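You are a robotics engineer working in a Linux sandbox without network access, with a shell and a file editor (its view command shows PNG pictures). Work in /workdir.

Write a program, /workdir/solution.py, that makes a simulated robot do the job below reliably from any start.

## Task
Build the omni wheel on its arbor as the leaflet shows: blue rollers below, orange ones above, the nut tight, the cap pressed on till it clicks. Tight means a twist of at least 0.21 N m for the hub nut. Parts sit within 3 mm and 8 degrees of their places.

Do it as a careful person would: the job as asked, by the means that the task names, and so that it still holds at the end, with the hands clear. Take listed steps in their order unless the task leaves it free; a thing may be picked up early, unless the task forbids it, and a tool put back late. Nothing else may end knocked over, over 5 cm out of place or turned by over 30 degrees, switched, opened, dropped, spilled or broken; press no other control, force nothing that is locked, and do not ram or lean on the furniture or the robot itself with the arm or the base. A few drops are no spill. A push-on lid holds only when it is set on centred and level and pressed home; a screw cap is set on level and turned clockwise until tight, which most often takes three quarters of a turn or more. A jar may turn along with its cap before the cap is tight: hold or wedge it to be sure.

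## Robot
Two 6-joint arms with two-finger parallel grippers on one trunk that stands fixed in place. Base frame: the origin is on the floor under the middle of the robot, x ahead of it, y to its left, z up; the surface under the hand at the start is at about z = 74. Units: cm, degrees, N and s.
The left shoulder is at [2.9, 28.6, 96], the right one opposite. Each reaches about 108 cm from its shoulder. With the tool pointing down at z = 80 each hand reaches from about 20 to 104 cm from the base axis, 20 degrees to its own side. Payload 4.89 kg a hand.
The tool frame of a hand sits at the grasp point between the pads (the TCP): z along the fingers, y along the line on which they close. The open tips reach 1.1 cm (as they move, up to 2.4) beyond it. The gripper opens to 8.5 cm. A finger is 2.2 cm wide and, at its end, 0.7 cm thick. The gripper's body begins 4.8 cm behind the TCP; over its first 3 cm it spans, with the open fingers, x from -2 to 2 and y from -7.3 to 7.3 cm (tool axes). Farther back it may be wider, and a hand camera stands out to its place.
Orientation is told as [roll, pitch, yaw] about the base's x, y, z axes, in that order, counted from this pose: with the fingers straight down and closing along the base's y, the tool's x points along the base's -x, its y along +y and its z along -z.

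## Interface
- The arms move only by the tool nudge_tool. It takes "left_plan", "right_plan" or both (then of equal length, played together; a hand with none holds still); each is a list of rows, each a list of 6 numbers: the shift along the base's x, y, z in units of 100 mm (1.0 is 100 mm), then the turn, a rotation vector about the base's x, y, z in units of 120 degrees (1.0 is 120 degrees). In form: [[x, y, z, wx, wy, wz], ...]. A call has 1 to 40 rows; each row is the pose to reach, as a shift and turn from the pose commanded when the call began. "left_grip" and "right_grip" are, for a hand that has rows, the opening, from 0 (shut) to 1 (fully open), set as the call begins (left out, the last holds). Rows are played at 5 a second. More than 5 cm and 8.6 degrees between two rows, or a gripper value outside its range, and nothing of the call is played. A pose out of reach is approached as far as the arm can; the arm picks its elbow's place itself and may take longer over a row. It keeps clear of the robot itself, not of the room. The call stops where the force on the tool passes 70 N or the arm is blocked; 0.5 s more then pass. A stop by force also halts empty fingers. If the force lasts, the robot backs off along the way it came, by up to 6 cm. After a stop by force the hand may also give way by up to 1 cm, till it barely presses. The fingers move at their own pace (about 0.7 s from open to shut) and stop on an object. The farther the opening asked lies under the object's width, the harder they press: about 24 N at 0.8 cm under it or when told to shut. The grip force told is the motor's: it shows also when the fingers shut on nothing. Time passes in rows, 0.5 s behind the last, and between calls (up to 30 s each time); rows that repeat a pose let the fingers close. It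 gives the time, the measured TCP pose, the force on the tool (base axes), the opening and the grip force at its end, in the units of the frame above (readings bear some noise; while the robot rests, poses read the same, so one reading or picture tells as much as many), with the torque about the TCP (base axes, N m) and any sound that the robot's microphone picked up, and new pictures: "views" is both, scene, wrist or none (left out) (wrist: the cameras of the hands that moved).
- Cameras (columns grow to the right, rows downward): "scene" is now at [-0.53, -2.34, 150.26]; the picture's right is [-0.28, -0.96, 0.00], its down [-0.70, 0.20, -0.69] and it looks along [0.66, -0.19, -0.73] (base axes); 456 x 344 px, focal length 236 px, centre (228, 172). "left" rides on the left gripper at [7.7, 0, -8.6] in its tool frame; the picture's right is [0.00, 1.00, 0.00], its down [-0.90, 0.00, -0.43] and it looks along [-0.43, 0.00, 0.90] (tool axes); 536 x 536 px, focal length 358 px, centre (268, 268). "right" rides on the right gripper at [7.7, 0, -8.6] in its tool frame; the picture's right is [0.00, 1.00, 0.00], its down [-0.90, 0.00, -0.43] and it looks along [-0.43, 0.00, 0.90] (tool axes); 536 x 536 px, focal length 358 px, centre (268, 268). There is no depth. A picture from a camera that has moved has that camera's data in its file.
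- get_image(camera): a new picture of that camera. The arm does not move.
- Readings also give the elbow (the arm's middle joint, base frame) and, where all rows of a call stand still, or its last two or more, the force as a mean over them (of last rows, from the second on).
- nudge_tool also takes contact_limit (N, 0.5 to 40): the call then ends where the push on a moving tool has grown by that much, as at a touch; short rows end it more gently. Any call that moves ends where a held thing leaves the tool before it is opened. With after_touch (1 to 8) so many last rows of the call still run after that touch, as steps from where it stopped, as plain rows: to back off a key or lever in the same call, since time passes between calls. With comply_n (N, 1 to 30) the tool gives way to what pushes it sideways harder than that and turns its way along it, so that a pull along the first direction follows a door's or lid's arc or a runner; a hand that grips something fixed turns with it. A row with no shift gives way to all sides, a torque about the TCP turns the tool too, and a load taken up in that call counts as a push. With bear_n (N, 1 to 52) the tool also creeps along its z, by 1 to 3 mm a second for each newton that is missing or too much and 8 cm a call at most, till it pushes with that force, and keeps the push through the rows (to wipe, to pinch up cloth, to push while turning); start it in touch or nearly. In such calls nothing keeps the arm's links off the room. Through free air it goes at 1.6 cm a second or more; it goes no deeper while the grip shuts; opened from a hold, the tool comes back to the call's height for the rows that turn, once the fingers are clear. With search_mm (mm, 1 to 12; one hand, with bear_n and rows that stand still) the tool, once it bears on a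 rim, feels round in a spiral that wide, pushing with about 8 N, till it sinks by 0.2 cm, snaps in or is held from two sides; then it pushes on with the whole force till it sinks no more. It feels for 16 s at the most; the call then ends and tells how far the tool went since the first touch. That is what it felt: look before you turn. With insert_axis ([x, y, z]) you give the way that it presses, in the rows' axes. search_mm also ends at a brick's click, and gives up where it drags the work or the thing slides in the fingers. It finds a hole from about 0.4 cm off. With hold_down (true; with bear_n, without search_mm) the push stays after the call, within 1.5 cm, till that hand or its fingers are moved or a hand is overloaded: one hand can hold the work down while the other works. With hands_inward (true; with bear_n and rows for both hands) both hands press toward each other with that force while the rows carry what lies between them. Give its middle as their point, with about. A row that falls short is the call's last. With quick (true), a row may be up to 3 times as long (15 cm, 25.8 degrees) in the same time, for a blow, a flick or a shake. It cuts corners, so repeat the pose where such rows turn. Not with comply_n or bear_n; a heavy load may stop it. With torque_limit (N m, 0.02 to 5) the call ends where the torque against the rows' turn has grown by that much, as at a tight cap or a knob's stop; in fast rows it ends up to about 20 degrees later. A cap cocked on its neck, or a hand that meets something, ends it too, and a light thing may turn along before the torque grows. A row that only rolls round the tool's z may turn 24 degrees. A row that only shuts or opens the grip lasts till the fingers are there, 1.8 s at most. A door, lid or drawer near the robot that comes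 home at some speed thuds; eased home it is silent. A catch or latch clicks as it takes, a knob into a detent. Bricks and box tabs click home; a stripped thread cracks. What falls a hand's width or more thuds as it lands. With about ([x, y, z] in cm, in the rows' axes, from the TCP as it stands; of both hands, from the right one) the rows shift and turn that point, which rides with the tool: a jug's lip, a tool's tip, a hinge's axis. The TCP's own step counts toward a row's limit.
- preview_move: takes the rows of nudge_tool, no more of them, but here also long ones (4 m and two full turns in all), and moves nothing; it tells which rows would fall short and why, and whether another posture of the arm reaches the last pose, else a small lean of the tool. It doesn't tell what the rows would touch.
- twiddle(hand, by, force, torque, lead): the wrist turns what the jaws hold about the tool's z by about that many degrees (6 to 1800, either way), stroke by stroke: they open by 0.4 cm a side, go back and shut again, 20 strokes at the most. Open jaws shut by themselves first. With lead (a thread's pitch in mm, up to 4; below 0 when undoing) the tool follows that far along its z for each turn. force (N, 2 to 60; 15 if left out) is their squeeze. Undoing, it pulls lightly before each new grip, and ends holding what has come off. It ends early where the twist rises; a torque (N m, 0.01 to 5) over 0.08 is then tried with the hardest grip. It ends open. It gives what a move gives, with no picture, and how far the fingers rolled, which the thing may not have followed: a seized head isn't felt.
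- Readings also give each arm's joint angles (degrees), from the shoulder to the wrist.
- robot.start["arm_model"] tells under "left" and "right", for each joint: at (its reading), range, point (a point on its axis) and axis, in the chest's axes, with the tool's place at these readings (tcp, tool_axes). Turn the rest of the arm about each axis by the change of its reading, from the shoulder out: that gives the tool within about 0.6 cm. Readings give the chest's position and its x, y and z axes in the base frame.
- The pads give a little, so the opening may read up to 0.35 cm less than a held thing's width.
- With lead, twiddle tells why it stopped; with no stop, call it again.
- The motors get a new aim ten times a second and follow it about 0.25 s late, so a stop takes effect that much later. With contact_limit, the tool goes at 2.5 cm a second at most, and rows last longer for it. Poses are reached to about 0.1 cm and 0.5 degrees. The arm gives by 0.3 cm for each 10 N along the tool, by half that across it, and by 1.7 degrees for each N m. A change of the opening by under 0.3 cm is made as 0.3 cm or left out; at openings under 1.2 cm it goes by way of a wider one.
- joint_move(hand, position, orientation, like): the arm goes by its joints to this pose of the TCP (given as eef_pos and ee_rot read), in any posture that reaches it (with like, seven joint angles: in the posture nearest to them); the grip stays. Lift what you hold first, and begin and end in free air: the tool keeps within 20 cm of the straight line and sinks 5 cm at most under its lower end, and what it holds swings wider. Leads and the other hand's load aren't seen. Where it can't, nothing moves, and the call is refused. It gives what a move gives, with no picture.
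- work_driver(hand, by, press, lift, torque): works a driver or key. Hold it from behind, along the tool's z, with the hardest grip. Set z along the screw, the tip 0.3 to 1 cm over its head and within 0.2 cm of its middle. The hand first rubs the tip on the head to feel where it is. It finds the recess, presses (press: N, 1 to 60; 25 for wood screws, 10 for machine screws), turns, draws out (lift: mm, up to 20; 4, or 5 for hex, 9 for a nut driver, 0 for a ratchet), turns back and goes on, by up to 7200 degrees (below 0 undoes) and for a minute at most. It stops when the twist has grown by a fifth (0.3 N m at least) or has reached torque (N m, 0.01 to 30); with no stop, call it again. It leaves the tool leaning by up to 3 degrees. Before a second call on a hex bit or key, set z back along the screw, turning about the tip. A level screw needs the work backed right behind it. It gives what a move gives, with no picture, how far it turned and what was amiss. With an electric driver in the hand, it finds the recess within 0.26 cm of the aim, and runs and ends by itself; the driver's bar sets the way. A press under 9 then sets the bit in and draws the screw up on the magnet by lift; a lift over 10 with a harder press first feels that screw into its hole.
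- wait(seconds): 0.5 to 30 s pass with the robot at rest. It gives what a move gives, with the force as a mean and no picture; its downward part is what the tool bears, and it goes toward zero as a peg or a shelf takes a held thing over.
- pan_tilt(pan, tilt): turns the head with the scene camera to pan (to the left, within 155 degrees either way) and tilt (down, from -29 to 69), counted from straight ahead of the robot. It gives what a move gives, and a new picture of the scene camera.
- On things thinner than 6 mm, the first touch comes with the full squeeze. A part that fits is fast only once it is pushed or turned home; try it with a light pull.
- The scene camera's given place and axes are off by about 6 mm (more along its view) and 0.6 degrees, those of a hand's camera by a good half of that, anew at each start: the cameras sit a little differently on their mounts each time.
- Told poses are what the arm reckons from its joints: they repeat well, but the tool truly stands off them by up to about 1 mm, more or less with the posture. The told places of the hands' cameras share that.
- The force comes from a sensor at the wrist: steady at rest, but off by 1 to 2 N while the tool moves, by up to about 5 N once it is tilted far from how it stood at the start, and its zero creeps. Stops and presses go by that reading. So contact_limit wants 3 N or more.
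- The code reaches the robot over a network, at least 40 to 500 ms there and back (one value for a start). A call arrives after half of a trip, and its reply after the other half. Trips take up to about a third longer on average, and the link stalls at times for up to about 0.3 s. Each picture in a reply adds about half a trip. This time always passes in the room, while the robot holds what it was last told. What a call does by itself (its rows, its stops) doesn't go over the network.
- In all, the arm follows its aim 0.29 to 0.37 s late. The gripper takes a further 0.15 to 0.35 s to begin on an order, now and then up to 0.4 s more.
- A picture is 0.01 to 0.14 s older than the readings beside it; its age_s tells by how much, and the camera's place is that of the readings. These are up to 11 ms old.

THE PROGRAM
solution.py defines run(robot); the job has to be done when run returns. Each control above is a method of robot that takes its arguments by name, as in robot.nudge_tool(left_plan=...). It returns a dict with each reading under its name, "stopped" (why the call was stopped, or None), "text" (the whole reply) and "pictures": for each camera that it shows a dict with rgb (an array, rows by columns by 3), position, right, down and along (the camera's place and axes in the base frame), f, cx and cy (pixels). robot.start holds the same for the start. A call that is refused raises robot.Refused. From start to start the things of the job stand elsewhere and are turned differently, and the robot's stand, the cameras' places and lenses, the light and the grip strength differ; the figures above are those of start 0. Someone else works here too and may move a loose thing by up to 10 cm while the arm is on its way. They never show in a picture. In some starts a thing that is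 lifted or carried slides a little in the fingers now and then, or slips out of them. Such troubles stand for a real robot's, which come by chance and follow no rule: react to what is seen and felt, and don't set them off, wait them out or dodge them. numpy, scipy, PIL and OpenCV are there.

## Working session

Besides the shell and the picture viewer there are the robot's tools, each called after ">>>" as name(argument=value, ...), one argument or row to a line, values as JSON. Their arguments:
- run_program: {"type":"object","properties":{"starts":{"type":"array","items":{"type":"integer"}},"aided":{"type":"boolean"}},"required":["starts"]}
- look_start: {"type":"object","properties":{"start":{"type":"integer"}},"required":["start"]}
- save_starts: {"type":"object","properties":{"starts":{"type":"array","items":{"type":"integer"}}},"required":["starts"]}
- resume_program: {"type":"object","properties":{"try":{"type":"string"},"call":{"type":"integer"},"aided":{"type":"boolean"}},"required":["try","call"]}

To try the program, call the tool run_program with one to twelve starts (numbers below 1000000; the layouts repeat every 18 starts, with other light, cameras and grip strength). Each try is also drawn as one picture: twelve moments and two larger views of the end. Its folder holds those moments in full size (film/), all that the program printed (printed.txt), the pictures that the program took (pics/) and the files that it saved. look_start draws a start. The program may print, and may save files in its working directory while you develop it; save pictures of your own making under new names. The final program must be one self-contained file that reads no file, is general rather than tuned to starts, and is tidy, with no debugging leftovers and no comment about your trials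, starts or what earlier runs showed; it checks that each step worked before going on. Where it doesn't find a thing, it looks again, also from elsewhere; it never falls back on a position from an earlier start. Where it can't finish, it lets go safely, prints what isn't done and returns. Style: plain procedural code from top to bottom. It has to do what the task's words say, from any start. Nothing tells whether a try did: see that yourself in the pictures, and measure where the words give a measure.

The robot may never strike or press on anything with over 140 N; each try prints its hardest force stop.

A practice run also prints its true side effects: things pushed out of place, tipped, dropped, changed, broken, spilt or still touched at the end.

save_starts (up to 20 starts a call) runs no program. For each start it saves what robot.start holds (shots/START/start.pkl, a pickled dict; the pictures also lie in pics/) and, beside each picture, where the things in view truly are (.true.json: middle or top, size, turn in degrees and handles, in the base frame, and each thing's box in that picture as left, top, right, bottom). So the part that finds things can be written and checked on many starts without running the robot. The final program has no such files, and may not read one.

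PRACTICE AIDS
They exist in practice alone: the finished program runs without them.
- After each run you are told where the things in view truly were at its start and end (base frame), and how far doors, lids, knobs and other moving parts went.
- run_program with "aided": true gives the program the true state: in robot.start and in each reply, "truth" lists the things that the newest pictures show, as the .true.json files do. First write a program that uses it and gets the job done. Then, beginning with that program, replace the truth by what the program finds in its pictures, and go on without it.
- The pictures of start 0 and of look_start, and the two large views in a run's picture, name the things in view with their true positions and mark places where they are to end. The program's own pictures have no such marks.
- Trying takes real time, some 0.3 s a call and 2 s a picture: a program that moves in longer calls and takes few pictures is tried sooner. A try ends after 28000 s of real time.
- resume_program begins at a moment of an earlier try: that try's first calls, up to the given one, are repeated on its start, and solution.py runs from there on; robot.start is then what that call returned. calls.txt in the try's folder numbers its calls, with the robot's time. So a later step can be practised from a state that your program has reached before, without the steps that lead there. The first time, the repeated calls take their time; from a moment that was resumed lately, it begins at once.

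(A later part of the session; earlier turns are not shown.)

View /workdir/runs/002_start1/pics/000_scene.png

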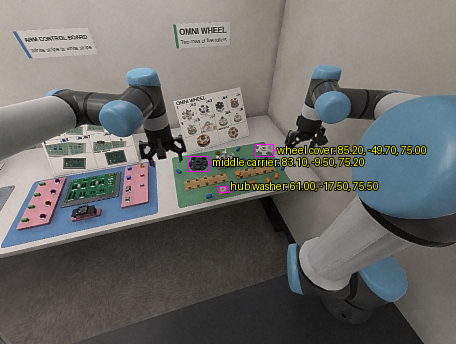

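```bash
cd /workdir; mkdir -p dev view; cat > dev/mont.py <<'E'
import pickle,json,numpy as np,cv2
ims=[];ims2=[]
for s in range(18):
    d=pickle.load(open(f'shots/{s}/start.pkl','rb'))
    print(s,d['left_eef_pos'],d['right_eef_pos'],d['head pan, tilt'],[ (k,v['f'],v['rgb'].shape) for k,v in d['pictures'].items()])
    T={}
    for c in ['scene','left','right']:
        for t in json.load(open(f'shots/{s}/pics/000_{c}.true.json'))['things']:
            T[(t['name'],tuple(t['centre']))]=t
    for k,t in T.items(): print('    ',t['name'],t['centre'],t['size'],t['yaw'],t['tilt'],t['foot_top_z'])
    im=cv2.resize(d['pictures']['scene']['rgb'],(456,344))
    ims.append(im)
for j in range(2):
    M=np.vstack([np.hstack(ims[9*j+3*i:9*j+3*i+3]) for i in range(3)])
    cv2.imwrite(f'view/scenes{j}.png',M[...,::-1])
E
python3 dev/mont.py
```

```text
0 [53.32, 17.25, 105.75] [52.81, -37.09, 101.64] [-16.2, 46.5] [('scene', 236.3, (344, 456, 3)), ('right', 358.1, (536, 536, 3)), ('left', 358.1, (536, 536, 3))]
     middle carrier [81.4, -0.4, 75.2] [10.7, 10.6, 2.1] 121.0 0 [74.2, 76.3]
     wheel cover [83.0, -37.3, 75.0] [10.7, 10.4, 1.5] -131.0 0 [74.2, 75.7]
     blue roller [62.7, -12.7, 75.2] [4.2, 2.0, 2.0] 166.0 0 [74.2, 76.2]
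     blue roller [89.7, -16.1, 75.2] [4.2, 2.0, 2.0] -9.0 0 [74.2, 76.2]
     blue roller [69.0, -1.0, 75.9] [4.2, 2.0, 2.0] 0.0 0 [74.9, 76.9]
     blue roller [62.0, 7.4, 75.2] [4.2, 2.0, 2.0] -153.0 0 [74.2, 76.2]
     blue roller [86.7, -26.5, 75.2] [4.2, 2.0, 2.0] -12.0 0 [74.2, 76.2]
     orange roller [61.1, 1.5, 75.2] [4.2, 2.0, 2.0] -115.0 0 [74.2, 76.2]
     orange roller [59.1, -33.4, 75.2] [4.2, 2.0, 2.0] 90.0 0 [74.2, 76.2]
     orange roller [70.8, -13.4, 75.2] [4.2, 2.0, 2.0] 4.0 0 [74.2, 76.2]
     orange roller [61.8, -40.0, 75.2] [4.2, 2.0, 2.0] -112.0 0 [74.2, 76.2]
     orange roller [69.7, -17.3, 75.7] [4.2, 2.0, 2.0] 177.0 0 [74.7, 76.7]
     hub washer [61.0, -7.5, 75.5] [3.4, 3.4, 0.3] -90.0 0 [75.4, 75.7]
     hub nut [57.3, -9.3, 74.7] [3.0, 3.0, 1.0] 85.0 0 [74.2, 75.2]
     hub cap [61.1, -18.0, 74.9] [1.8, 1.8, 1.4] 113.0 0 [74.2, 75.5]
     network module [66.5, 36.5, 75.8] [2.0, 3.0, 1.6] -90.0 0 [75.0, 76.6]
1 [55.94, 3.83, 103.55] [50.68, -46.62, 102.01] [-16.1, 44.6] [('scene', 200.4, (344, 456, 3)), ('right', 358.1, (536, 536, 3)), ('left', 358.1, (536, 536, 3))]
     middle carrier [83.1, -9.5, 75.2] [10.7, 10.6, 2.1] -32.0 0 [74.2, 76.3]
     wheel cover [85.2, -49.7, 75.0] [10.7, 10.4, 1.5] 179.0 0 [74.2, 75.7]
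     blue roller [79.6, 1.8, 75.2] [4.2, 2.0, 2.0] 34.0 0 [74.2, 76.2]
     blue roller [58.7, -10.3, 75.2] [4.2, 2.0, 2.0] 97.0 0 [74.2, 76.2]
     blue roller [89.0, -34.7, 75.2] [4.2, 2.0, 2.0] 138.0 0 [74.2, 76.2]
     blue roller [78.9, -34.9, 75.2] [4.2, 2.0, 2.0] -172.0 0 [74.2, 76.2]
     blue roller [66.8, -53.1, 75.2] [4.2, 2.0, 2.0] 137.0 0 [74.2, 76.2]
     orange roller [61.7, -23.8, 75.2] [4.2, 2.0, 2.0] 146.0 0 [74.2, 76.2]
     orange roller [61.2, -33.2, 75.2] [4.2, 2.0, 2.0] 111.0 0 [74.2, 76.2]
     orange roller [68.6, -28.3, 75.7] [4.2, 2.0, 2.0] 144.0 12 [74.4, 76.9]
     orange roller [62.1, -47.1, 75.2] [4.2, 2.0, 2.0] -37.0 0 [74.2, 76.2]
     orange roller [60.4, -41.6, 75.2] [4.2, 2.0, 2.0] -2.0 0 [74.2, 76.2]
     hub washer [61.0, -17.5, 75.5] [3.4, 3.4, 0.3] -90.0 0 [75.4, 75.7]
     hub cap [76.2, -41.4, 74.9] [1.8, 1.8, 1.4] -105.0 0 [74.2, 75.5]
     blade fuse [73.5, 20.0, 75.9] [1.9, 0.5, 1.9] -90.0 0 [75.0, 76.9]
     network module [66.5, 26.5, 75.8] [2.0, 3.0, 1.6] -90.0 0 [75.0, 76.6]
2 [55.78, 5.38, 107.26] [59.22, -37.86, 104.88] [-11.4, 46.1] [('scene', 225.2, (344, 456, 3)), ('right', 358.1, (536, 536, 3)), ('left', 358.1, (536, 536, 3))]
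     middle carrier [87.8, 12.3, 75.2] [10.7, 10.6, 2.1] 74.0 0 [74.2, 76.3]
     wheel cover [85.2, -37.1, 75.0] [10.7, 10.4, 1.5] 17.0 0 [74.2, 75.7]
     blue roller [61.1, 3.7, 75.2] [4.2, 2.0, 2.0] 159.0 0 [74.2, 76.2]
     blue roller [77.1, -23.8, 75.2] [4.2, 2.0, 2.0] 17.0 0 [74.2, 76.2]
     blue roller [59.8, -26.7, 75.2] [4.2, 2.0, 2.0] 39.0 0 [74.2, 76.2]
     blue roller [56.6, -36.7, 75.2] [4.2, 2.0, 2.0] -123.0 4 [74.1, 76.3]
     blue roller [62.2, -14.1, 75.2] [4.2, 2.0, 2.0] -100.0 0 [74.2, 76.2]
     orange roller [56.6, -2.0, 75.2] [4.2, 2.0, 2.0] 102.0 4 [74.1, 76.3]
     orange roller [85.6, -1.2, 75.2] [4.2, 2.0, 2.0] 173.0 0 [74.2, 76.2]
     orange roller [72.1, -44.3, 75.0] [4.2, 2.0, 2.0] -10.0 15 [73.6, 76.3]
     orange roller [69.3, -11.8, 75.7] [4.2, 2.0, 2.0] -41.0 0 [74.7, 76.7]
     orange roller [75.8, -38.1, 75.2] [4.2, 2.0, 2.0] -96.0 0 [74.2, 76.2]
     hub washer [61.0, -7.5, 75.5] [3.4, 3.4, 0.3] -90.0 0 [75.4, 75.7]
     hub nut [78.9, 1.5, 74.7] [3.0, 3.0, 1.0] -41.0 0 [74.2, 75.2]
     hub cap [90.4, -23.3, 74.9] [1.8, 1.8, 1.4] 134.0 0 [74.2, 75.5]
     lower carrier [80.6, -14.5, 80.1] [10.7, 10.4, 8.2] -90.0 0 [76.0, 84.2]
3 [54.85, 11.48, 102.63] [56.75, -32.25, 102.85] [-16.1, 44.3] [('scene', 195.2, (344, 456, 3)), ('right', 358.1, (536, 536, 3)), ('left', 358.1, (536, 536, 3))]
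     middle carrier [82.6, 3.4, 75.2] [10.7, 10.6, 2.1] -72.0 0 [74.2, 76.3]
     wheel cover [83.1, -46.8, 75.0] [10.7, 10.4, 1.5] 13.0 0 [74.2, 75.7]
     blue roller [61.4, -27.3, 75.2] [4.2, 2.0, 2.0] 32.0 0 [74.2, 76.2]
     blue roller [61.9, -9.7, 75.2] [4.2, 2.0, 2.0] -53.0 0 [74.2, 76.2]
     blue roller [78.6, -11.5, 75.2] [4.2, 2.0, 2.0] -5.0 0 [74.2, 76.2]
     blue roller [80.8, -35.9, 75.2] [4.2, 2.0, 2.0] 128.0 0 [74.2, 76.2]
     blue roller [62.4, -0.7, 75.2] [4.2, 2.0, 2.0] -168.0 0 [74.2, 76.2]
     orange roller [65.0, -44.5, 75.2] [4.2, 2.0, 2.0] 107.0 0 [74.2, 76.2]
     orange roller [61.1, -37.8, 75.2] [4.2, 2.0, 2.0] 3.0 0 [74.2, 76.2]
     orange roller [72.5, -40.3, 75.4] [4.2, 2.0, 2.0] 26.0 49 [73.4, 77.5]
     orange roller [58.0, -49.5, 75.2] [4.2, 2.0, 2.0] 175.0 0 [74.2, 76.2]
     orange roller [64.8, -50.7, 75.2] [4.2, 2.0, 2.0] 134.0 0 [74.2, 76.2]
     hub washer [61.0, -17.5, 75.5] [3.4, 3.4, 0.3] -90.0 0 [75.4, 75.7]
     hub nut [89.9, -29.1, 74.7] [3.0, 3.0, 1.0] 166.0 0 [74.2, 75.2]
     hub cap [86.3, -36.5, 74.9] [1.8, 1.8, 1.4] 47.0 0 [74.2, 75.5]
     network module [66.5, 26.5, 75.8] [2.0, 3.0, 1.6] -90.0 0 [75.0, 76.6]
4 [56.93, 27.34, 103.36] [62.53, -31.64, 105.58] [-10.9, 45.2] [('scene', 223.6, (344, 456, 3)), ('right', 358.1, (536, 536, 3)), ('left', 358.1, (536, 536, 3))]
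     middle carrier [88.8, 14.3, 75.2] [10.7, 10.6, 2.1] 159.0 0 [74.2, 76.3]
     wheel cover [79.7, -43.1, 75.0] [10.7, 10.4, 1.5] 89.0 0 [74.2, 75.7]
     blue roller [61.2, -16.5, 75.2] [4.2, 2.0, 2.0] 92.0 0 [74.2, 76.2]
     blue roller [71.3, 13.8, 75.2] [4.2, 2.0, 2.0] -26.0 163 [73.8, 76.6]
     blue roller [60.7, -2.0, 75.2] [4.2, 2.0, 2.0] 178.0 0 [74.2, 76.2]
     blue roller [87.4, 4.0, 75.2] [4.2, 2.0, 2.0] -171.0 0 [74.2, 76.2]
     blue roller [61.1, 3.3, 75.2] [4.2, 2.0, 2.0] -174.0 0 [74.2, 76.2]
     orange roller [82.8, -1.7, 75.2] [4.2, 2.0, 2.0] 53.0 0 [74.2, 76.2]
     orange roller [60.9, -33.0, 75.2] [4.2, 2.0, 2.0] 15.0 0 [74.2, 76.2]
     orange roller [90.3, -19.0, 75.2] [4.2, 2.0, 2.0] -143.0 0 [74.2, 76.2]
     orange roller [69.8, -14.9, 75.2] [4.2, 2.0, 2.0] 160.0 165 [73.8, 76.6]
     orange roller [87.8, -31.7, 75.2] [4.2, 2.0, 2.0] 146.0 0 [74.2, 76.2]
     hub washer [61.0, -7.5, 75.5] [3.4, 3.4, 0.3] -90.0 0 [75.4, 75.7]
     hub nut [80.1, -26.0, 74.7] [3.0, 3.0, 1.0] 19.0 0 [74.2, 75.2]
     hub cap [77.8, -4.1, 74.9] [1.8, 1.8, 1.4] -48.0 0 [74.2, 75.5]
     network module [66.5, 36.5, 75.8] [2.0, 3.0, 1.6] -90.0 0 [75.0, 76.6]
5 [47.4, 0.49, 111.44] [43.97, -43.03, 102.93] [-19.1, 45.1] [('scene', 226.3, (344, 456, 3)), ('right', 358.1, (536, 536, 3)), ('left', 358.1, (536, 536, 3))]
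     middle carrier [84.8, -10.2, 75.2] [10.7, 10.6, 2.1] 175.0 0 [74.2, 76.3]
     wheel cover [85.7, -39.1, 75.0] [10.7, 10.4, 1.5] 159.0 0 [74.2, 75.7]
     blue roller [63.7, -26.6, 75.2] [4.2, 2.0, 2.0] 91.0 0 [74.2, 76.2]
     blue roller [59.4, -7.7, 75.2] [4.2, 2.0, 2.0] -146.0 0 [74.2, 76.2]
     blue roller [75.3, -9.1, 75.2] [4.2, 2.0, 2.0] -78.0 0 [74.2, 76.2]
     blue roller [80.5, -0.3, 75.2] [4.2, 2.0, 2.0] 139.0 0 [74.2, 76.2]
     blue roller [59.0, -27.0, 75.2] [4.2, 2.0, 2.0] 6.0 0 [74.2, 76.2]
     orange roller [60.7, -50.5, 75.2] [4.2, 2.0, 2.0] 158.0 0 [74.2, 76.2]
     orange roller [89.6, -25.1, 75.2] [4.2, 2.0, 2.0] -159.0 0 [74.2, 76.2]
     orange roller [75.1, -38.8, 75.2] [4.2, 2.0, 2.0] 120.0 0 [74.2, 76.2]
     orange roller [61.7, -40.0, 75.2] [4.2, 2.0, 2.0] 105.0 0 [74.2, 76.2]
     orange roller [80.7, -52.7, 75.2] [4.2, 2.0, 2.0] 115.0 0 [74.2, 76.2]
     hub washer [61.0, -17.5, 75.5] [3.4, 3.4, 0.3] -90.0 0 [75.4, 75.7]
     hub nut [60.7, -1.0, 74.7] [3.0, 3.0, 1.0] 148.0 0 [74.2, 75.2]
     hub cap [60.8, -33.8, 74.9] [1.8, 1.8, 1.4] -110.0 0 [74.2, 75.5]
6 [55.6, 7.06, 107.66] [66.22, -42.24, 108.32] [-14.3, 47.7] [('scene', 177.7, (344, 456, 3)), ('right', 358.1, (536, 536, 3)), ('left', 358.1, (536, 536, 3))]
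     middle carrier [82.7, 7.6, 75.2] [10.7, 10.6, 2.1] -30.0 0 [74.2, 76.3]
     wheel cover [84.4, -32.9, 75.0] [10.7, 10.4, 1.5] -100.0 0 [74.2, 75.7]
     blue roller [57.0, 4.3, 75.2] [4.2, 2.0, 2.0] -4.0 0 [74.2, 76.2]
     blue roller [62.9, -1.1, 75.2] [4.2, 2.0, 2.0] -122.0 0 [74.2, 76.2]
     blue roller [63.3, -19.2, 75.2] [4.2, 2.0, 2.0] 100.0 0 [74.2, 76.2]
     blue roller [89.5, -7.7, 75.2] [4.2, 2.0, 2.0] -67.0 0 [74.2, 76.2]
     blue roller [61.4, -39.3, 75.2] [4.2, 2.0, 2.0] 62.0 0 [74.2, 76.2]
     orange roller [60.9, -26.0, 75.2] [4.2, 2.0, 2.0] -17.0 0 [74.2, 76.2]
     orange roller [77.7, -4.6, 75.2] [4.2, 2.0, 2.0] -13.0 0 [74.2, 76.2]
     orange roller [74.5, -26.6, 75.2] [4.2, 2.0, 2.0] 32.0 105 [73.8, 76.6]
     orange roller [58.5, -15.7, 75.2] [4.2, 2.0, 2.0] 80.0 0 [74.2, 76.2]
     orange roller [75.4, -35.2, 75.2] [4.2, 2.0, 2.0] -92.0 0 [74.2, 76.2]
     hub washer [61.0, -7.5, 75.5] [3.4, 3.4, 0.3] -90.0 0 [75.4, 75.7]
     hub nut [68.5, 13.8, 74.7] [3.0, 3.0, 1.0] 95.0 0 [74.2, 75.2]
     hub cap [89.5, -18.1, 74.9] [1.8, 1.8, 1.4] -54.0 0 [74.2, 75.5]
     blade fuse [73.5, 30.0, 75.9] [1.9, 0.5, 1.9] -90.0 0 [75.0, 76.9]
7 [53.27, 17.42, 103.52] [63.54, -24.97, 106.19] [-7.0, 46.9] [('scene', 184.4, (344, 456, 3)), ('right', 358.1, (536, 536, 3)), ('left', 358.1, (536, 536, 3))]
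     middle carrier [77.5, 7.0, 75.2] [10.7, 10.6, 2.1] 126.0 0 [74.2, 76.3]
     wheel cover [79.0, -39.3, 75.0] [10.7, 10.4, 1.5] 14.0 0 [74.2, 75.7]
     blue roller [55.3, -20.4, 75.2] [4.2, 2.0, 2.0] 38.0 0 [74.2, 76.2]
     blue roller [57.6, 11.6, 75.2] [4.2, 2.0, 2.0] 157.0 0 [74.2, 76.2]
     blue roller [85.0, -18.7, 75.2] [4.2, 2.0, 2.0] -3.0 0 [74.2, 76.2]
     blue roller [70.7, -4.1, 75.2] [4.2, 2.0, 2.0] 170.0 0 [74.2, 76.2]
     blue roller [64.2, 13.8, 75.2] [4.2, 2.0, 2.0] 68.0 0 [74.2, 76.2]
     orange roller [82.6, -26.5, 75.2] [4.2, 2.0, 2.0] 142.0 0 [74.2, 76.2]
     orange roller [58.7, 3.3, 75.2] [4.2, 2.0, 2.0] 106.0 0 [74.2, 76.2]
     orange roller [55.9, -35.2, 75.2] [4.2, 2.0, 2.0] 9.0 0 [74.2, 76.2]
     orange roller [67.9, -30.5, 75.3] [4.2, 2.0, 2.0] -20.0 15 [73.8, 76.9]
     orange roller [54.2, -28.5, 75.2] [4.2, 2.0, 2.0] 178.0 0 [74.2, 76.2]
     hub washer [56.0, -7.5, 75.5] [3.4, 3.4, 0.3] -90.0 0 [75.4, 75.7]
     hub nut [59.1, -2.8, 74.7] [3.0, 3.0, 1.0] -130.0 0 [74.2, 75.2]
     hub cap [83.1, -4.7, 74.9] [1.8, 1.8, 1.4] 33.0 0 [74.2, 75.5]
     lower carrier [75.6, -14.5, 80.1] [10.7, 10.4, 8.2] -90.0 0 [76.0, 84.2]
8 [54.67, 12.47, 108.65] [65.58, -46.43, 103.94] [-11.2, 45.5] [('scene', 203.6, (344, 456, 3)), ('right', 358.1, (536, 536, 3)), ('left', 358.1, (536, 536, 3))]
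     middle carrier [81.2, 2.3, 75.2] [10.7, 10.6, 2.1] -17.0 0 [74.2, 76.3]
     wheel cover [84.0, -42.9, 75.0] [10.7, 10.4, 1.5] -117.0 0 [74.2, 75.7]
     blue roller [57.6, -21.3, 75.2] [4.2, 2.0, 2.0] 97.0 0 [74.2, 76.2]
     blue roller [58.3, 0.4, 75.2] [4.2, 2.0, 2.0] 44.0 0 [74.2, 76.2]
     blue roller [89.7, -30.3, 75.2] [4.2, 2.0, 2.0] 81.0 0 [74.2, 76.2]
     blue roller [70.3, -18.5, 75.2] [4.2, 2.0, 2.0] 173.0 0 [74.2, 76.2]
     orange roller [70.4, -12.8, 75.7] [4.2, 2.0, 2.0] -153.0 15 [74.3, 77.0]
     orange roller [63.7, -23.3, 75.2] [4.2, 2.0, 2.0] -27.0 0 [74.2, 76.2]
     orange roller [73.6, -42.0, 75.2] [4.2, 2.0, 2.0] 73.0 0 [74.2, 76.2]
     orange roller [54.9, -31.0, 75.0] [4.2, 2.0, 2.0] 104.0 75 [73.6, 76.3]
     orange roller [60.9, -40.3, 75.2] [4.2, 2.0, 2.0] 159.0 0 [74.2, 76.2]
     hub washer [61.0, -12.5, 75.5] [3.4, 3.4, 0.3] -90.0 0 [75.4, 75.7]
     hub nut [89.3, -23.5, 74.7] [3.0, 3.0, 1.0] -79.0 0 [74.2, 75.2]
     hub cap [84.2, -30.0, 74.9] [1.8, 1.8, 1.4] -144.0 0 [74.2, 75.5]
     blade fuse [73.5, 25.0, 75.9] [1.9, 0.5, 1.9] -90.0 0 [75.0, 76.9]
     network module [66.5, 31.5, 75.8] [2.0, 3.0, 1.6] -90.0 0 [75.0, 76.6]
9 [53.61, 16.47, 104.69] [59.88, -27.25, 111.47] [-13.9, 49.8] [('scene', 210.8, (344, 456, 3)), ('right', 358.1, (536, 536, 3)), ('left', 358.1, (536, 536, 3))]
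     middle carrier [71.8, 2.6, 75.2] [10.7, 10.6, 2.1] -117.0 0 [74.2, 76.3]
     wheel cover [71.1, -35.6, 75.0] [10.7, 10.4, 1.5] -74.0 0 [74.2, 75.7]
     blue roller [63.8, 13.7, 75.2] [4.2, 2.0, 2.0] 130.0 0 [74.2, 76.2]
     blue roller [51.9, 13.7, 75.2] [4.2, 2.0, 2.0] 49.0 0 [74.2, 76.2]
     blue roller [57.0, -7.8, 75.7] [4.2, 2.0, 2.0] 1.0 15 [74.3, 77.0]
     blue roller [52.2, -38.4, 75.2] [4.2, 2.0, 2.0] 169.0 0 [74.2, 76.2]
     blue roller [50.8, -0.9, 75.2] [4.2, 2.0, 2.0] -122.0 0 [74.2, 76.2]
     orange roller [51.0, -14.1, 75.2] [4.2, 2.0, 2.0] 85.0 0 [74.2, 76.2]
     orange roller [55.1, -21.2, 75.4] [4.2, 2.0, 2.0] -174.0 15 [73.8, 76.9]
     orange roller [49.3, -32.9, 75.2] [4.2, 2.0, 2.0] -162.0 0 [74.2, 76.2]
     orange roller [58.0, -16.2, 75.4] [4.2, 2.0, 2.0] 96.0 19 [73.8, 77.1]
     orange roller [64.5, -16.6, 75.2] [4.2, 2.0, 2.0] 96.0 145 [73.7, 76.7]
     hub washer [51.0, -7.5, 75.5] [3.4, 3.4, 0.3] -90.0 0 [75.4, 75.7]
     hub nut [49.2, 6.6, 74.7] [3.0, 3.0, 1.0] 142.0 0 [74.2, 75.2]
     hub cap [72.6, -25.2, 74.9] [1.8, 1.8, 1.4] 26.0 0 [74.2, 75.5]
     blade fuse [63.5, 30.0, 75.9] [1.9, 0.5, 1.9] -90.0 0 [75.0, 76.9]
10 [52.09, 20.67, 105.37] [58.82, -34.89, 101.81] [-11.3, 46.0] [('scene', 180.4, (344, 456, 3)), ('right', 358.1, (536, 536, 3)), ('left', 358.1, (536, 536, 3))]
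     middle carrier [84.4, 5.4, 75.2] [10.7, 10.6, 2.1] -83.0 0 [74.2, 76.3]
     wheel cover [79.4, -37.9, 75.0] [10.7, 10.4, 1.5] 95.0 0 [74.2, 75.7]
     blue roller [68.1, 11.9, 75.2] [4.2, 2.0, 2.0] 36.0 0 [74.2, 76.2]
     blue roller [74.3, -1.4, 75.2] [4.2, 2.0, 2.0] -68.0 0 [74.2, 76.2]
     blue roller [61.6, -0.3, 75.2] [4.2, 2.0, 2.0] -155.0 0 [74.2, 76.2]
     blue roller [68.2, 0.6, 75.7] [4.2, 2.0, 2.0] -13.0 0 [74.7, 76.7]
     blue roller [74.2, 11.0, 75.2] [4.2, 2.0, 2.0] -177.0 0 [74.2, 76.2]
     orange roller [63.2, -12.6, 75.2] [4.2, 2.0, 2.0] -21.0 0 [74.2, 76.2]
     orange roller [75.0, -26.3, 75.2] [4.2, 2.0, 2.0] -77.0 0 [74.2, 76.2]
     orange roller [60.8, -29.6, 75.2] [4.2, 2.0, 2.0] -161.0 0 [74.2, 76.2]
     orange roller [89.8, -38.2, 75.2] [4.2, 2.0, 2.0] 140.0 0 [74.2, 76.2]
     orange roller [59.2, -23.0, 75.2] [4.2, 2.0, 2.0] 153.0 0 [74.2, 76.2]
     hub washer [61.0, -7.5, 75.5] [3.4, 3.4, 0.3] -90.0 0 [75.4, 75.7]
     hub nut [80.2, -27.1, 74.7] [3.0, 3.0, 1.0] 24.0 0 [74.2, 75.2]
     hub cap [70.2, -14.9, 74.9] [1.8, 1.8, 1.4] -175.0 0 [74.2, 75.5]
     network module [66.5, 36.5, 75.8] [2.0, 3.0, 1.6] -90.0 0 [75.0, 76.6]
11 [56.76, 22.37, 106.9] [57.63, -27.9, 107.84] [-6.3, 46.2] [('scene', 208.2, (344, 456, 3)), ('right', 358.1, (536, 536, 3)), ('left', 358.1, (536, 536, 3))]
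     middle carrier [83.7, 8.2, 75.2] [10.7, 10.6, 2.1] -56.0 0 [74.2, 76.3]
     wheel cover [84.5, -36.3, 75.0] [10.7, 10.4, 1.5] 73.0 0 [74.2, 75.7]
     blue roller [88.9, -23.7, 75.2] [4.2, 2.0, 2.0] 122.0 0 [74.2, 76.2]
     blue roller [80.8, -25.7, 75.2] [4.2, 2.0, 2.0] -78.0 0 [74.2, 76.2]
     blue roller [61.0, -25.4, 75.2] [4.2, 2.0, 2.0] -162.0 0 [74.2, 76.2]
     blue roller [63.5, 8.8, 75.2] [4.2, 2.0, 2.0] -99.0 0 [74.2, 76.2]
     orange roller [61.5, -38.0, 75.2] [4.2, 2.0, 2.0] -160.0 0 [74.2, 76.2]
     orange roller [73.7, -29.7, 75.2] [4.2, 2.0, 2.0] -143.0 0 [74.2, 76.2]
     orange roller [60.7, -12.1, 75.2] [4.2, 2.0, 2.0] 9.0 0 [74.2, 76.2]
     orange roller [59.5, -18.9, 75.2] [4.2, 2.0, 2.0] -87.0 0 [74.2, 76.2]
     orange roller [61.0, -31.4, 75.2] [4.2, 2.0, 2.0] -81.0 0 [74.2, 76.2]
     hub washer [61.0, -7.5, 75.5] [3.4, 3.4, 0.3] -90.0 0 [75.4, 75.7]
     hub nut [90.4, -13.9, 74.7] [3.0, 3.0, 1.0] 145.0 0 [74.2, 75.2]
     hub cap [57.1, -30.1, 74.9] [1.8, 1.8, 1.4] -63.0 0 [74.2, 75.5]
     network module [66.5, 36.5, 75.8] [2.0, 3.0, 1.6] -90.0 0 [75.0, 76.6]
     blade fuse [73.5, 30.0, 75.9] [1.9, 0.5, 1.9] -90.0 0 [75.0, 76.9]
12 [54.42, 13.46, 111.42] [58.97, -49.07, 101.94] [-15.5, 47.2] [('scene', 218.9, (344, 456, 3)), ('right', 358.1, (536, 536, 3)), ('left', 358.1, (536, 536, 3))]
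     middle carrier [80.6, 7.6, 75.2] [10.7, 10.6, 2.1] 179.0 0 [74.2, 76.3]
     wheel cover [84.8, -41.7, 75.0] [10.7, 10.4, 1.5] -164.0 0 [74.2, 75.7]
     blue roller [69.6, -25.1, 75.7] [4.2, 2.0, 2.0] -63.0 0 [74.7, 76.7]
     blue roller [64.1, 2.5, 75.2] [4.2, 2.0, 2.0] -147.0 0 [74.2, 76.2]
     blue roller [60.6, -5.3, 75.2] [4.2, 2.0, 2.0] 47.0 0 [74.2, 76.2]
     blue roller [63.6, -21.2, 75.2] [4.2, 2.0, 2.0] 123.0 0 [74.2, 76.2]
     blue roller [56.7, -24.5, 75.2] [4.2, 2.0, 2.0] 131.0 0 [74.2, 76.2]
     orange roller [59.5, -41.0, 75.2] [4.2, 2.0, 2.0] -175.0 0 [74.2, 76.2]
     orange roller [74.5, -44.4, 75.2] [4.2, 2.0, 2.0] -68.0 0 [74.2, 76.2]
     orange roller [60.6, -30.9, 75.2] [4.2, 2.0, 2.0] -91.0 0 [74.2, 76.2]
     orange roller [66.4, -52.8, 75.0] [4.2, 2.0, 2.0] -7.0 159 [73.6, 76.4]
     hub washer [61.0, -12.5, 75.5] [3.4, 3.4, 0.3] -90.0 0 [75.4, 75.7]
     hub nut [61.8, 4.2, 74.7] [3.0, 3.0, 1.0] -143.0 0 [74.2, 75.2]
     hub cap [86.2, -28.8, 74.9] [1.8, 1.8, 1.4] -4.0 0 [74.2, 75.5]
     network module [66.5, 31.5, 75.8] [2.0, 3.0, 1.6] -90.0 0 [75.0, 76.6]
     blade fuse [73.5, 25.0, 75.9] [1.9, 0.5, 1.9] -90.0 0 [75.0, 76.9]
13 [58.78, 15.93, 106.42] [53.63, -35.74, 109.33] [-9.5, 46.9] [('scene', 235.0, (344, 456, 3)), ('right', 358.1, (536, 536, 3)), ('left', 358.1, (536, 536, 3))]
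     middle carrier [86.5, 10.4, 75.2] [10.7, 10.6, 2.1] 98.0 0 [74.2, 76.3]
     wheel cover [83.5, -27.6, 75.0] [10.7, 10.4, 1.5] -107.0 0 [74.2, 75.7]
     blue roller [65.7, -13.8, 75.2] [4.2, 2.0, 2.0] 150.0 0 [74.2, 76.2]
     blue roller [61.1, 6.5, 75.2] [4.2, 2.0, 2.0] -158.0 0 [74.2, 76.2]
     blue roller [68.2, 11.9, 75.2] [4.2, 2.0, 2.0] -42.0 0 [74.2, 76.2]
     blue roller [62.4, -38.3, 75.2] [4.2, 2.0, 2.0] 33.0 0 [74.2, 76.2]
     orange roller [60.7, 0.5, 75.2] [4.2, 2.0, 2.0] 137.0 0 [74.2, 76.2]
     orange roller [84.0, -39.6, 75.2] [4.2, 2.0, 2.0] 51.0 0 [74.2, 76.2]
     orange roller [60.9, -25.7, 75.2] [4.2, 2.0, 2.0] 43.0 0 [74.2, 76.2]
     orange roller [59.5, -16.2, 75.2] [4.2, 2.0, 2.0] -81.0 0 [74.2, 76.2]
     orange roller [76.6, -40.7, 75.2] [4.2, 2.0, 2.0] -60.0 0 [74.2, 76.2]
     hub washer [61.0, -7.5, 75.5] [3.4, 3.4, 0.3] -90.0 0 [75.4, 75.7]
     hub nut [88.0, -16.7, 74.7] [3.0, 3.0, 1.0] -175.0 0 [74.2, 75.2]
     hub cap [71.8, -15.6, 74.9] [1.8, 1.8, 1.4] 81.0 0 [74.2, 75.5]
     blade fuse [73.5, 30.0, 75.9] [1.9, 0.5, 1.9] -90.0 0 [75.0, 76.9]
     network module [66.5, 36.5, 75.8] [2.0, 3.0, 1.6] -90.0 0 [75.0, 76.6]
14 [54.78, 11.94, 103.54] [64.53, -32.93, 104.43] [-7.6, 49.4] [('scene', 223.3, (344, 456, 3)), ('right', 358.1, (536, 536, 3)), ('left', 358.1, (536, 536, 3))]
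     middle carrier [70.4, 8.3, 75.2] [10.7, 10.6, 2.1] 45.0 0 [74.2, 76.3]
     wheel cover [72.5, -41.8, 75.0] [10.7, 10.4, 1.5] -86.0 0 [74.2, 75.7]
     blue roller [51.4, 2.9, 75.2] [4.2, 2.0, 2.0] 147.0 0 [74.2, 76.2]
     blue roller [71.9, -3.4, 75.2] [4.2, 2.0, 2.0] 164.0 0 [74.2, 76.2]
     blue roller [79.8, -4.1, 75.2] [4.2, 2.0, 2.0] 17.0 0 [74.2, 76.2]
     blue roller [66.3, -6.3, 75.2] [4.2, 2.0, 2.0] 65.0 0 [74.2, 76.2]
     blue roller [68.1, -32.9, 75.2] [4.2, 2.0, 2.0] 161.0 0 [74.2, 76.2]
     orange roller [50.7, -6.4, 75.2] [4.2, 2.0, 2.0] 39.0 0 [74.2, 76.2]
     orange roller [78.4, -10.4, 75.2] [4.2, 2.0, 2.0] 87.0 0 [74.2, 76.2]
     orange roller [72.8, -8.8, 75.2] [4.2, 2.0, 2.0] 30.0 0 [74.2, 76.2]
     orange roller [80.3, -20.9, 75.2] [4.2, 2.0, 2.0] -99.0 0 [74.2, 76.2]
     orange roller [52.1, -22.0, 75.2] [4.2, 2.0, 2.0] -170.0 0 [74.2, 76.2]
     hub washer [51.0, -12.5, 75.5] [3.4, 3.4, 0.3] -90.0 0 [75.4, 75.7]
     hub nut [77.4, -31.8, 74.7] [3.0, 3.0, 1.0] 138.0 0 [74.2, 75.2]
     hub cap [50.4, -34.8, 74.9] [1.8, 1.8, 1.4] -8.0 0 [74.2, 75.5]
     lower carrier [70.6, -19.5, 80.1] [10.7, 10.4, 8.2] -90.0 0 [76.0, 84.2]
15 [55.85, 4.91, 104.52] [55.77, -48.34, 103.58] [-12.4, 48.3] [('scene', 209.7, (344, 456, 3)), ('right', 358.1, (536, 536, 3)), ('left', 358.1, (536, 536, 3))]
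     middle carrier [81.3, 4.7, 75.2] [10.7, 10.6, 2.1] -5.0 2 [74.0, 76.5]
     wheel cover [73.8, -42.9, 75.0] [10.7, 10.4, 1.5] 77.0 0 [74.2, 75.7]
     blue roller [51.8, -0.1, 75.2] [4.2, 2.0, 2.0] -130.0 0 [74.2, 76.2]
     blue roller [53.6, -26.5, 75.2] [4.2, 2.0, 2.0] -104.0 0 [74.2, 76.2]
     blue roller [55.4, -31.6, 75.4] [4.2, 2.0, 2.0] -164.0 20 [73.7, 77.1]
     blue roller [60.9, -40.0, 75.7] [4.2, 2.0, 2.0] 175.0 0 [74.7, 76.7]
     blue roller [51.6, -10.0, 75.2] [4.2, 2.0, 2.0] -133.0 0 [74.2, 76.2]
     orange roller [63.3, -47.0, 75.2] [4.2, 2.0, 2.0] -51.0 0 [74.2, 76.2]
     orange roller [66.1, -11.2, 75.2] [4.2, 2.0, 2.0] -87.0 0 [74.2, 76.2]
     orange roller [66.1, -53.9, 75.1] [4.2, 2.0, 2.0] 118.0 12 [73.7, 76.5]
     orange roller [50.4, -43.3, 75.2] [4.2, 2.0, 2.0] 151.0 0 [74.2, 76.2]
     orange roller [52.5, -49.5, 75.2] [4.2, 2.0, 2.0] -106.0 0 [74.2, 76.2]
     hub washer [51.0, -17.5, 75.5] [3.4, 3.4, 0.3] -90.0 0 [75.4, 75.7]
     hub nut [51.1, -21.2, 74.7] [3.0, 3.0, 1.0] -173.0 0 [74.2, 75.2]
     hub cap [81.2, -20.0, 74.9] [1.8, 1.8, 1.4] 65.0 0 [74.2, 75.5]
     blade fuse [63.5, 20.0, 75.9] [1.9, 0.5, 1.9] -90.0 0 [75.0, 76.9]
16 [60.12, 19.48, 109.88] [65.82, -37.81, 110.26] [-9.7, 49.8] [('scene', 182.3, (344, 456, 3)), ('right', 358.1, (536, 536, 3)), ('left', 358.1, (536, 536, 3))]
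     middle carrier [75.2, -0.4, 75.2] [10.7, 10.6, 2.1] 31.0 0 [74.2, 76.3]
     wheel cover [74.1, -30.5, 75.0] [10.7, 10.4, 1.5] -19.0 0 [74.2, 75.7]
     blue roller [49.2, -16.1, 75.2] [4.2, 2.0, 2.0] -23.0 0 [74.2, 76.2]
     blue roller [64.7, 8.8, 75.2] [4.2, 2.0, 2.0] -99.0 0 [74.2, 76.2]
     blue roller [74.3, 12.5, 75.2] [4.2, 2.0, 2.0] -22.0 0 [74.2, 76.2]
     blue roller [64.5, -0.7, 75.2] [4.2, 2.0, 2.0] -96.0 0 [74.2, 76.2]
     blue roller [59.8, -13.2, 75.2] [4.2, 2.0, 2.0] -169.0 0 [74.2, 76.2]
     orange roller [53.9, -36.4, 75.2] [4.2, 2.0, 2.0] 140.0 0 [74.2, 76.2]
     orange roller [52.7, 4.8, 75.2] [4.2, 2.0, 2.0] 141.0 0 [74.2, 76.2]
     orange roller [65.8, -41.2, 75.2] [4.2, 2.0, 2.0] -141.0 0 [74.2, 76.2]
     orange roller [56.5, -43.3, 75.2] [4.2, 2.0, 2.0] 39.0 0 [74.2, 76.2]
     orange roller [58.7, -22.0, 75.7] [4.2, 2.0, 2.0] -90.0 0 [74.7, 76.7]
     hub washer [51.0, -7.5, 75.5] [3.4, 3.4, 0.3] -90.0 0 [75.4, 75.7]
     hub nut [48.8, -26.4, 74.7] [3.0, 3.0, 1.0] -175.0 0 [74.2, 75.2]
     hub cap [48.4, -1.9, 74.9] [1.8, 1.8, 1.4] -170.0 0 [74.2, 75.5]
     blade fuse [63.5, 30.0, 75.9] [1.9, 0.5, 1.9] -90.0 0 [75.0, 76.9]
17 [59.7, 20.27, 111.91] [52.29, -30.65, 111.19] [-19.0, 54.1] [('scene', 225.8, (344, 456, 3)), ('right', 358.1, (536, 536, 3)), ('left', 358.1, (536, 536, 3))]
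     middle carrier [88.2, 8.8, 75.2] [10.7, 10.6, 2.1] 75.0 2 [73.9, 76.5]
     wheel cover [74.7, -40.7, 75.0] [10.7, 10.4, 1.5] -51.0 0 [74.2, 75.7]
     blue roller [56.2, -25.5, 75.2] [4.2, 2.0, 2.0] 155.0 0 [74.2, 76.2]
     blue roller [82.0, -9.4, 75.2] [4.2, 2.0, 2.0] -177.0 0 [74.2, 76.2]
     blue roller [72.7, 6.7, 75.2] [4.2, 2.0, 2.0] -64.0 0 [74.2, 76.2]
     blue roller [73.9, -2.8, 75.2] [4.2, 2.0, 2.0] -62.0 0 [74.2, 76.2]
     blue roller [54.6, 4.3, 75.2] [4.2, 2.0, 2.0] 148.0 0 [74.2, 76.2]
     orange roller [68.0, -19.8, 75.2] [4.2, 2.0, 2.0] -31.0 135 [73.6, 76.7]
     orange roller [83.5, -1.6, 75.2] [4.2, 2.0, 2.0] -53.0 0 [74.2, 76.2]
     orange roller [83.1, -29.2, 75.2] [4.2, 2.0, 2.0] -86.0 0 [74.2, 76.2]
     orange roller [70.7, -28.2, 75.2] [4.2, 2.0, 2.0] -2.0 0 [74.2, 76.2]
     orange roller [56.2, -43.8, 75.2] [4.2, 2.0, 2.0] 45.0 0 [74.2, 76.2]
     hub washer [56.0, -12.5, 75.5] [3.4, 3.4, 0.3] -90.0 0 [75.4, 75.7]
     hub nut [71.1, -9.8, 74.7] [3.0, 3.0, 1.0] 101.0 0 [74.2, 75.2]
     hub cap [55.7, -30.3, 74.9] [1.8, 1.8, 1.4] 103.0 0 [74.2, 75.5]
     blade fuse [68.5, 25.0, 75.9] [1.9, 0.5, 1.9] -90.0 0 [75.0, 76.9]
```

View /workdir/view/scenes0.png

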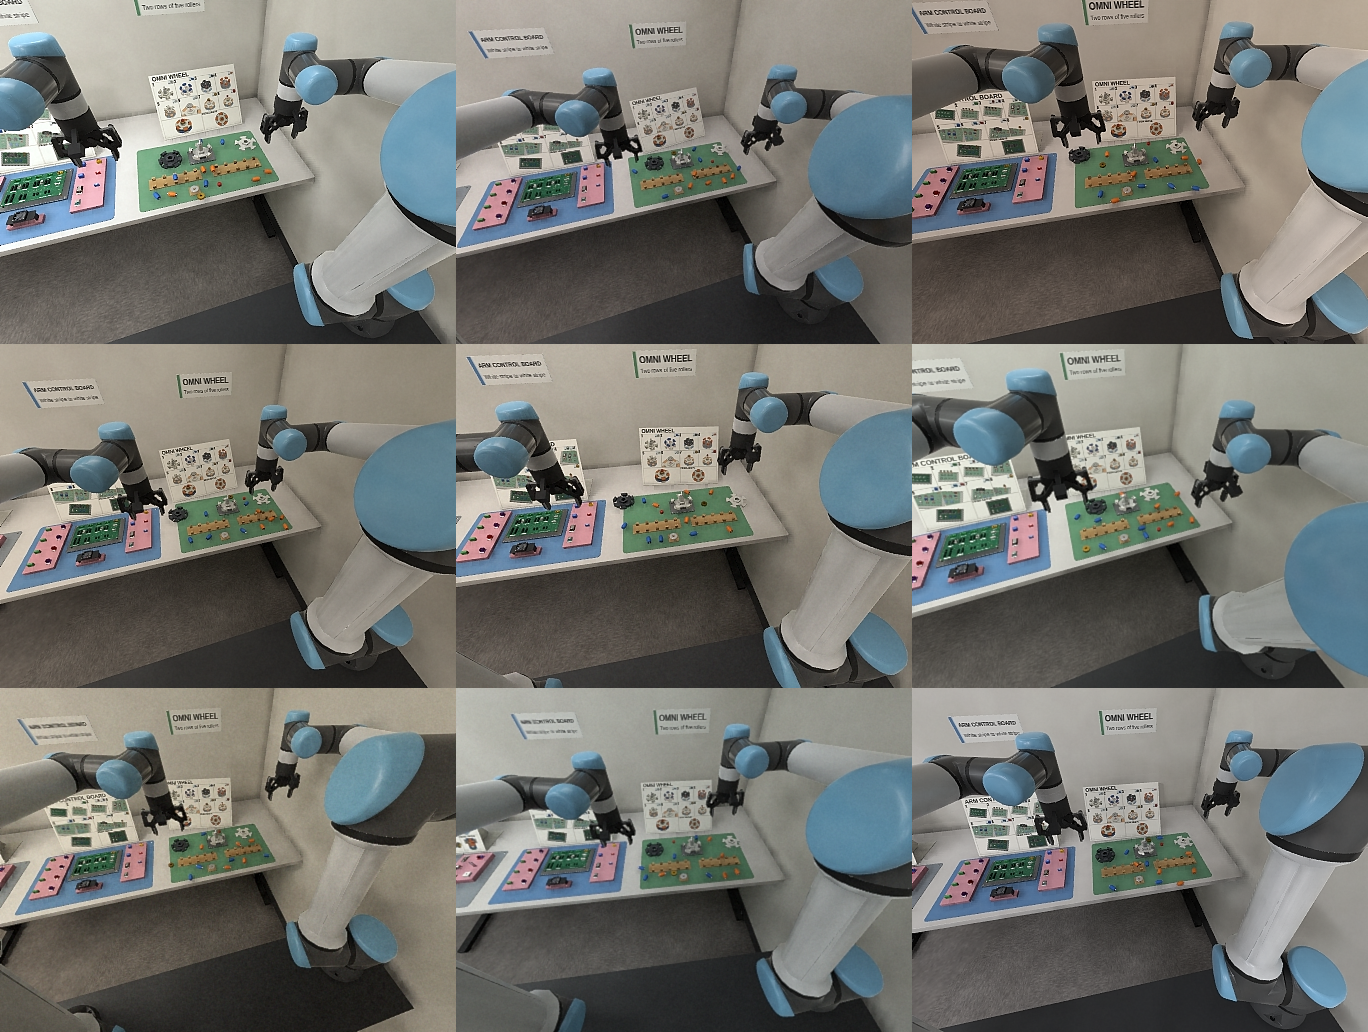

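```bash
cd /workdir; cat > dev/base.py <<'E'
import numpy as np, cv2, pickle
from scipy.spatial.transform import Rotation as Rot
R0=np.diag([-1.,1,-1])
def ori(yaw=0,pitch=0,roll=0):
    return Rot.from_euler('z',yaw,degrees=True).as_matrix()@Rot.from_euler('xy',[roll,pitch],degrees=True).as_matrix()@R0
S={}
def pose(h):
    r=S['r']
    return np.array(r[h+'_eef_pos'],float), Rot.from_euler('xyz',r[h+'_ee_rot'],degrees=True).as_matrix()@R0
def go(h,p,R=None,step=4.5,turn=8,hold=0,**kw):
    p0,Ra=pose(h)
    if R is None: R=Ra
    d=np.array(p,float)-p0; w=Rot.from_matrix(R@Ra.T).as_rotvec(degrees=True)
    n=int(max(1,np.ceil(np.linalg.norm(d)/step),np.ceil(np.linalg.norm(w)/turn)))
    rows=[list(np.r_[d/10,w/120]*(i+1)/n) for i in range(n)]
    rows+= [rows[-1]]*hold
    if 'grip' in kw: kw[h+'_grip']=kw.pop('grip')
    S['r']=S['robot'].nudge_tool(**{h+'_plan':rows},**kw)
    return S['r']
def snap(h,name):
    r=S['robot'].get_image(camera=h)
    pic=r['pictures'][h]
    pickle.dump(dict(pic=pic,r={k:v for k,v in S['r'].items() if k not in('pictures',)},truth=r.get('truth')),open(name+'.pkl','wb'))
    cv2.imwrite(name+'.png',pic['rgb'][...,::-1])
    return r
def camgo(h,target,dist,yaw,pitch):
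    R=ori(yaw,pitch)
    al=R@np.array([-0.43,0,0.903])
    c=np.array(target)-dist*al
    return go(h,c-R@np.array([7.7,0,-8.6]),R)
E
cat dev/base.py > solution.py; cat >> solution.py <<'E'
def run(robot):
    S['robot']=robot;S['r']=robot.start
    print(robot.start.get('truth'))
    h='right'
    r=go(h,[65,-14.5,100],ori(0,0)); print(r['text'])
    r=snap(h,'over'); print(r['text'], r.keys())
    go(h,[80,-14.5,97],ori(0,-35));snap(h,'leaf0')
    go(h,[86,-23,97],ori(0,-35));snap(h,'leaf1')
    go(h,[86,-7,97],ori(0,-35));snap(h,'leaf2')
    go(h,[88,-14.5,88],ori(0,-35));snap(h,'leaf3')
    go(h,[80,-14.5,97],ori(0,0))
    go(h,[85,-14.5,87],ori(0,0));snap(h,'arb0')
    go(h,[87,-14.5,88],ori(0,25));snap(h,'arb1')
    go(h,[80,-14.5,90],ori(0,-20))
    go(h,[74,-14.5,81],ori(0,-35));snap(h,'arb2')
    go(h,[74,-14.5,90],ori(0,0))
    go(h,[84,-0.4,88],ori(0,0))
    go(h,[84,-0.4,80],ori(0,0));snap(h,'mid0')
    go(h,[86,-0.4,81],ori(0,25));snap(h,'mid1')
    go(h,[84,-0.4,92],ori(0,0))
    go(h,[85,-37.3,92],ori(0,0))
    go(h,[85,-37.3,80],ori(0,0));snap(h,'cov0')
    go(h,[87,-37.3,81],ori(0,25));snap(h,'cov1')
    go(h,[70,-37.3,92],ori(0,0))
    go(h,[62,-10,92],ori(0,0))
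    go(h,[61,-9,79],ori(0,0));snap(h,'nut0')
    go(h,[63,-16,79],ori(0,0));snap(h,'cap0')
    go(h,[72,-15,80],ori(0,0));snap(h,'rack0')
    r=go(h,[72,-15,95],ori(0,0))
    print(r['text'])
E
```

```text
(no output)
```

>>> run_program(
  starts=[0],
  aided=true,
)

```text
start 0: the program ran to its end; ended at 44 s after 39 calls; force stops 0; side effects: none; picture: runs/003_start0/film.png
truly, at the start (base frame, cm): middle carrier middle [81.4, -0.4, 75.2], turned 121.0 degrees; wheel cover middle [83.0, -37.3, 75.0], turned -131.0 degrees; blue roller middle [62.7, -12.7, 75.2], turned 166.0 degrees; blue roller middle [89.7, -16.1, 75.2], turned -9.0 degrees; blue roller middle [69.0, -1.0, 75.9], turned 0.0 degrees; blue roller middle [62.0, 7.4, 75.2], turned -153.0 degrees; blue roller middle [86.7, -26.5, 75.2], turned -12.0 degrees; orange roller middle [61.1, 1.5, 75.2], turned -115.0 degrees; orange roller middle [59.1, -33.4, 75.2], turned 90.0 degrees; orange roller middle [70.8, -13.4, 75.2], turned 4.0 degrees; orange roller middle [61.8, -40.0, 75.2], turned -112.0 degrees; orange roller middle [69.7, -17.3, 75.7], turned 177.0 degrees; hub washer middle [61.0, -7.5, 75.5], turned -90.0 degrees; hub nut middle [57.3, -9.3, 74.7], turned 85.0 degrees; hub cap middle [61.1, -18.0, 74.9], turned 113.0 degrees; network module middle [66.5, 36.5, 75.8], turned -90.0 degrees
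truly, at the end (base frame, cm): middle carrier middle [81.4, -0.4, 75.2], turned 121.0 degrees; wheel cover middle [83.0, -37.3, 75.0], turned -131.0 degrees; blue roller middle [62.7, -12.7, 75.2], turned 166.0 degrees; blue roller middle [89.7, -16.1, 75.2], turned -9.0 degrees; blue roller middle [69.0, -1.0, 75.9], turned 0.0 degrees; blue roller middle [62.0, 7.4, 75.2], turned -153.0 degrees; blue roller middle [86.7, -26.5, 75.2], turned -12.0 degrees; orange roller middle [61.1, 1.5, 75.2], turned -115.0 degrees; orange roller middle [59.1, -33.4, 75.2], turned 90.0 degrees; orange roller middle [70.8, -13.4, 75.2], turned 4.0 degrees; orange roller middle [61.8, -40.0, 75.2], turned -112.0 degrees; orange roller middle [69.7, -17.3, 75.7], turned 177.0 degrees; hub washer middle [61.0, -7.5, 75.5], turned -90.0 degrees; hub nut middle [57.3, -9.3, 74.7], turned 85.0 degrees; hub cap middle [61.1, -18.0, 74.9], turned 113.0 degrees; lower carrier middle [80.6, -14.5, 80.1], turned -90.0 degrees
, 2.0, 2.0], 'yaw': 4.0, 'tilt': 0, 'foot_top_z': [74.2, 76.2]}, {'name': 'orange roller', 'centre': [61.8, -40.0, 75.2], 'size': [4.2, 2.0, 2.0], 'yaw': -112.0, 'tilt': 0, 'foot_top_z': [74.2, 76.2]}, {'name': 'orange roller', 'centre': [69.7, -17.3, 75.7], 'size': [4.2, 2.0, 2.0], 'yaw': 177.0, 'tilt': 0, 'foot_top_z': [74.7, 76.7]}, {'name': 'hub washer', 'centre': [61.0, -7.5, 75.5], 'size': [3.4, 3.4, 0.3], 'yaw': -90.0, 'tilt': 0, 'foot_top_z': [75.4, 75.7]}, {'name': 'hub nut', 'centre': [57.3, -9.3, 74.7], 'size': [3.0, 3.0, 1.0], 'yaw': 85.0, 'tilt': 0, 'foot_top_z': [74.2, 75.2]}, {'name': 'hub cap', 'centre': [61.1, -18.0, 74.9], 'size': [1.8, 1.8, 1.4], 'yaw': 113.0, 'tilt': 0, 'foot_top_z': [74.2, 75.5]}, {'name': 'network module', 'centre': [66.5, 36.5, 75.8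], 'size': [2.0, 3.0, 1.6], 'yaw': -90.0, 'tilt': 0, 'foot_top_z': [75.0, 76.6]}]
time_s: 1.9
left_eef_pos: [53.31, 17.24, 105.76]
left_ee_rot: [0.0, 0.0, 0.0]
left_contact_force: [-0.1, 0.4, 0.4]
left_ft_torque: [-0.07, -0.02, -0.02]
left_opening: 8.53
left_gripper_force: 0.1
left_joint angles: [13.1, 4.6, 0.0, 97.8, 102.3, 90.0, 13.1]
left_elbow: [9.19, 40.48, 138.4]
right_eef_pos: [64.99, -14.52, 100.0]
right_ee_rot: [-0.2, 0.1, 0.0]
right_contact_force: [-0.1, -0.8, 0.6]
right_ft_torque: [0.09, -0.02, -0.01]
right_opening: 8.53
right_gripper_force: 0.0
right_joint angles: [13.2, 22.4, 0.0, 84.1, 106.3, 90.2, 13.2]
right_elbow: [21.59, -37.59, 135.29]
right joints allow a turn about the tool's z of: [160.0, -180.0]
chest position: [-0.0, -0.0, 95.99]
chest axes: [[1.0, 0.0001, 0.0], [-0.0001, 1.0, 0.0001], [0.0, -0.0001, 1.0]]
head pan, tilt: [-16.2, 46.5]
taken dict_keys(['stopped', 'text', 'taken', 'truth', 'pictures'])
time_s: 44.4
left_eef_pos: [53.35, 17.24, 105.76]
left_ee_rot: [0.0, 0.1, 0.0]
left_contact_force: [-0.2, 0.0, 0.4]
left_ft_torque: [0.0, -0.04, 0.0]
left_opening: 8.53
left_gripper_force: 0.1
left_joint angles: [13.1, 4.6, 0.0, 97.7, 102.3, 90.0, 13.1]
left_elbow: [9.22, 40.49, 138.41]
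right_eef_pos: [72.01, -14.95, 94.9]
right_ee_rot: [-0.1, -0.1, 0.2]
right_contact_force: [0.2, -0.4, -0.3]
right_ft_torque: [0.05, 0.05, 0.01]
right_opening: 8.53
right_gripper_force: 0.0
right_joint angles: [11.5, 32.7, 0.0, 76.2, 108.9, 90.1, 11.3]
right_elbow: [28.29, -36.72, 131.81]
right joints allow a turn about the tool's z of: [160.0, -180.0]
chest position: [0.01, -0.0, 95.99]
chest axes: [[1.0, 0.0, -0.0001], [0.0, 1.0, 0.0], [0.0001, 0.0, 1.0]]
head pan, tilt: [-16.2, 46.5]
```

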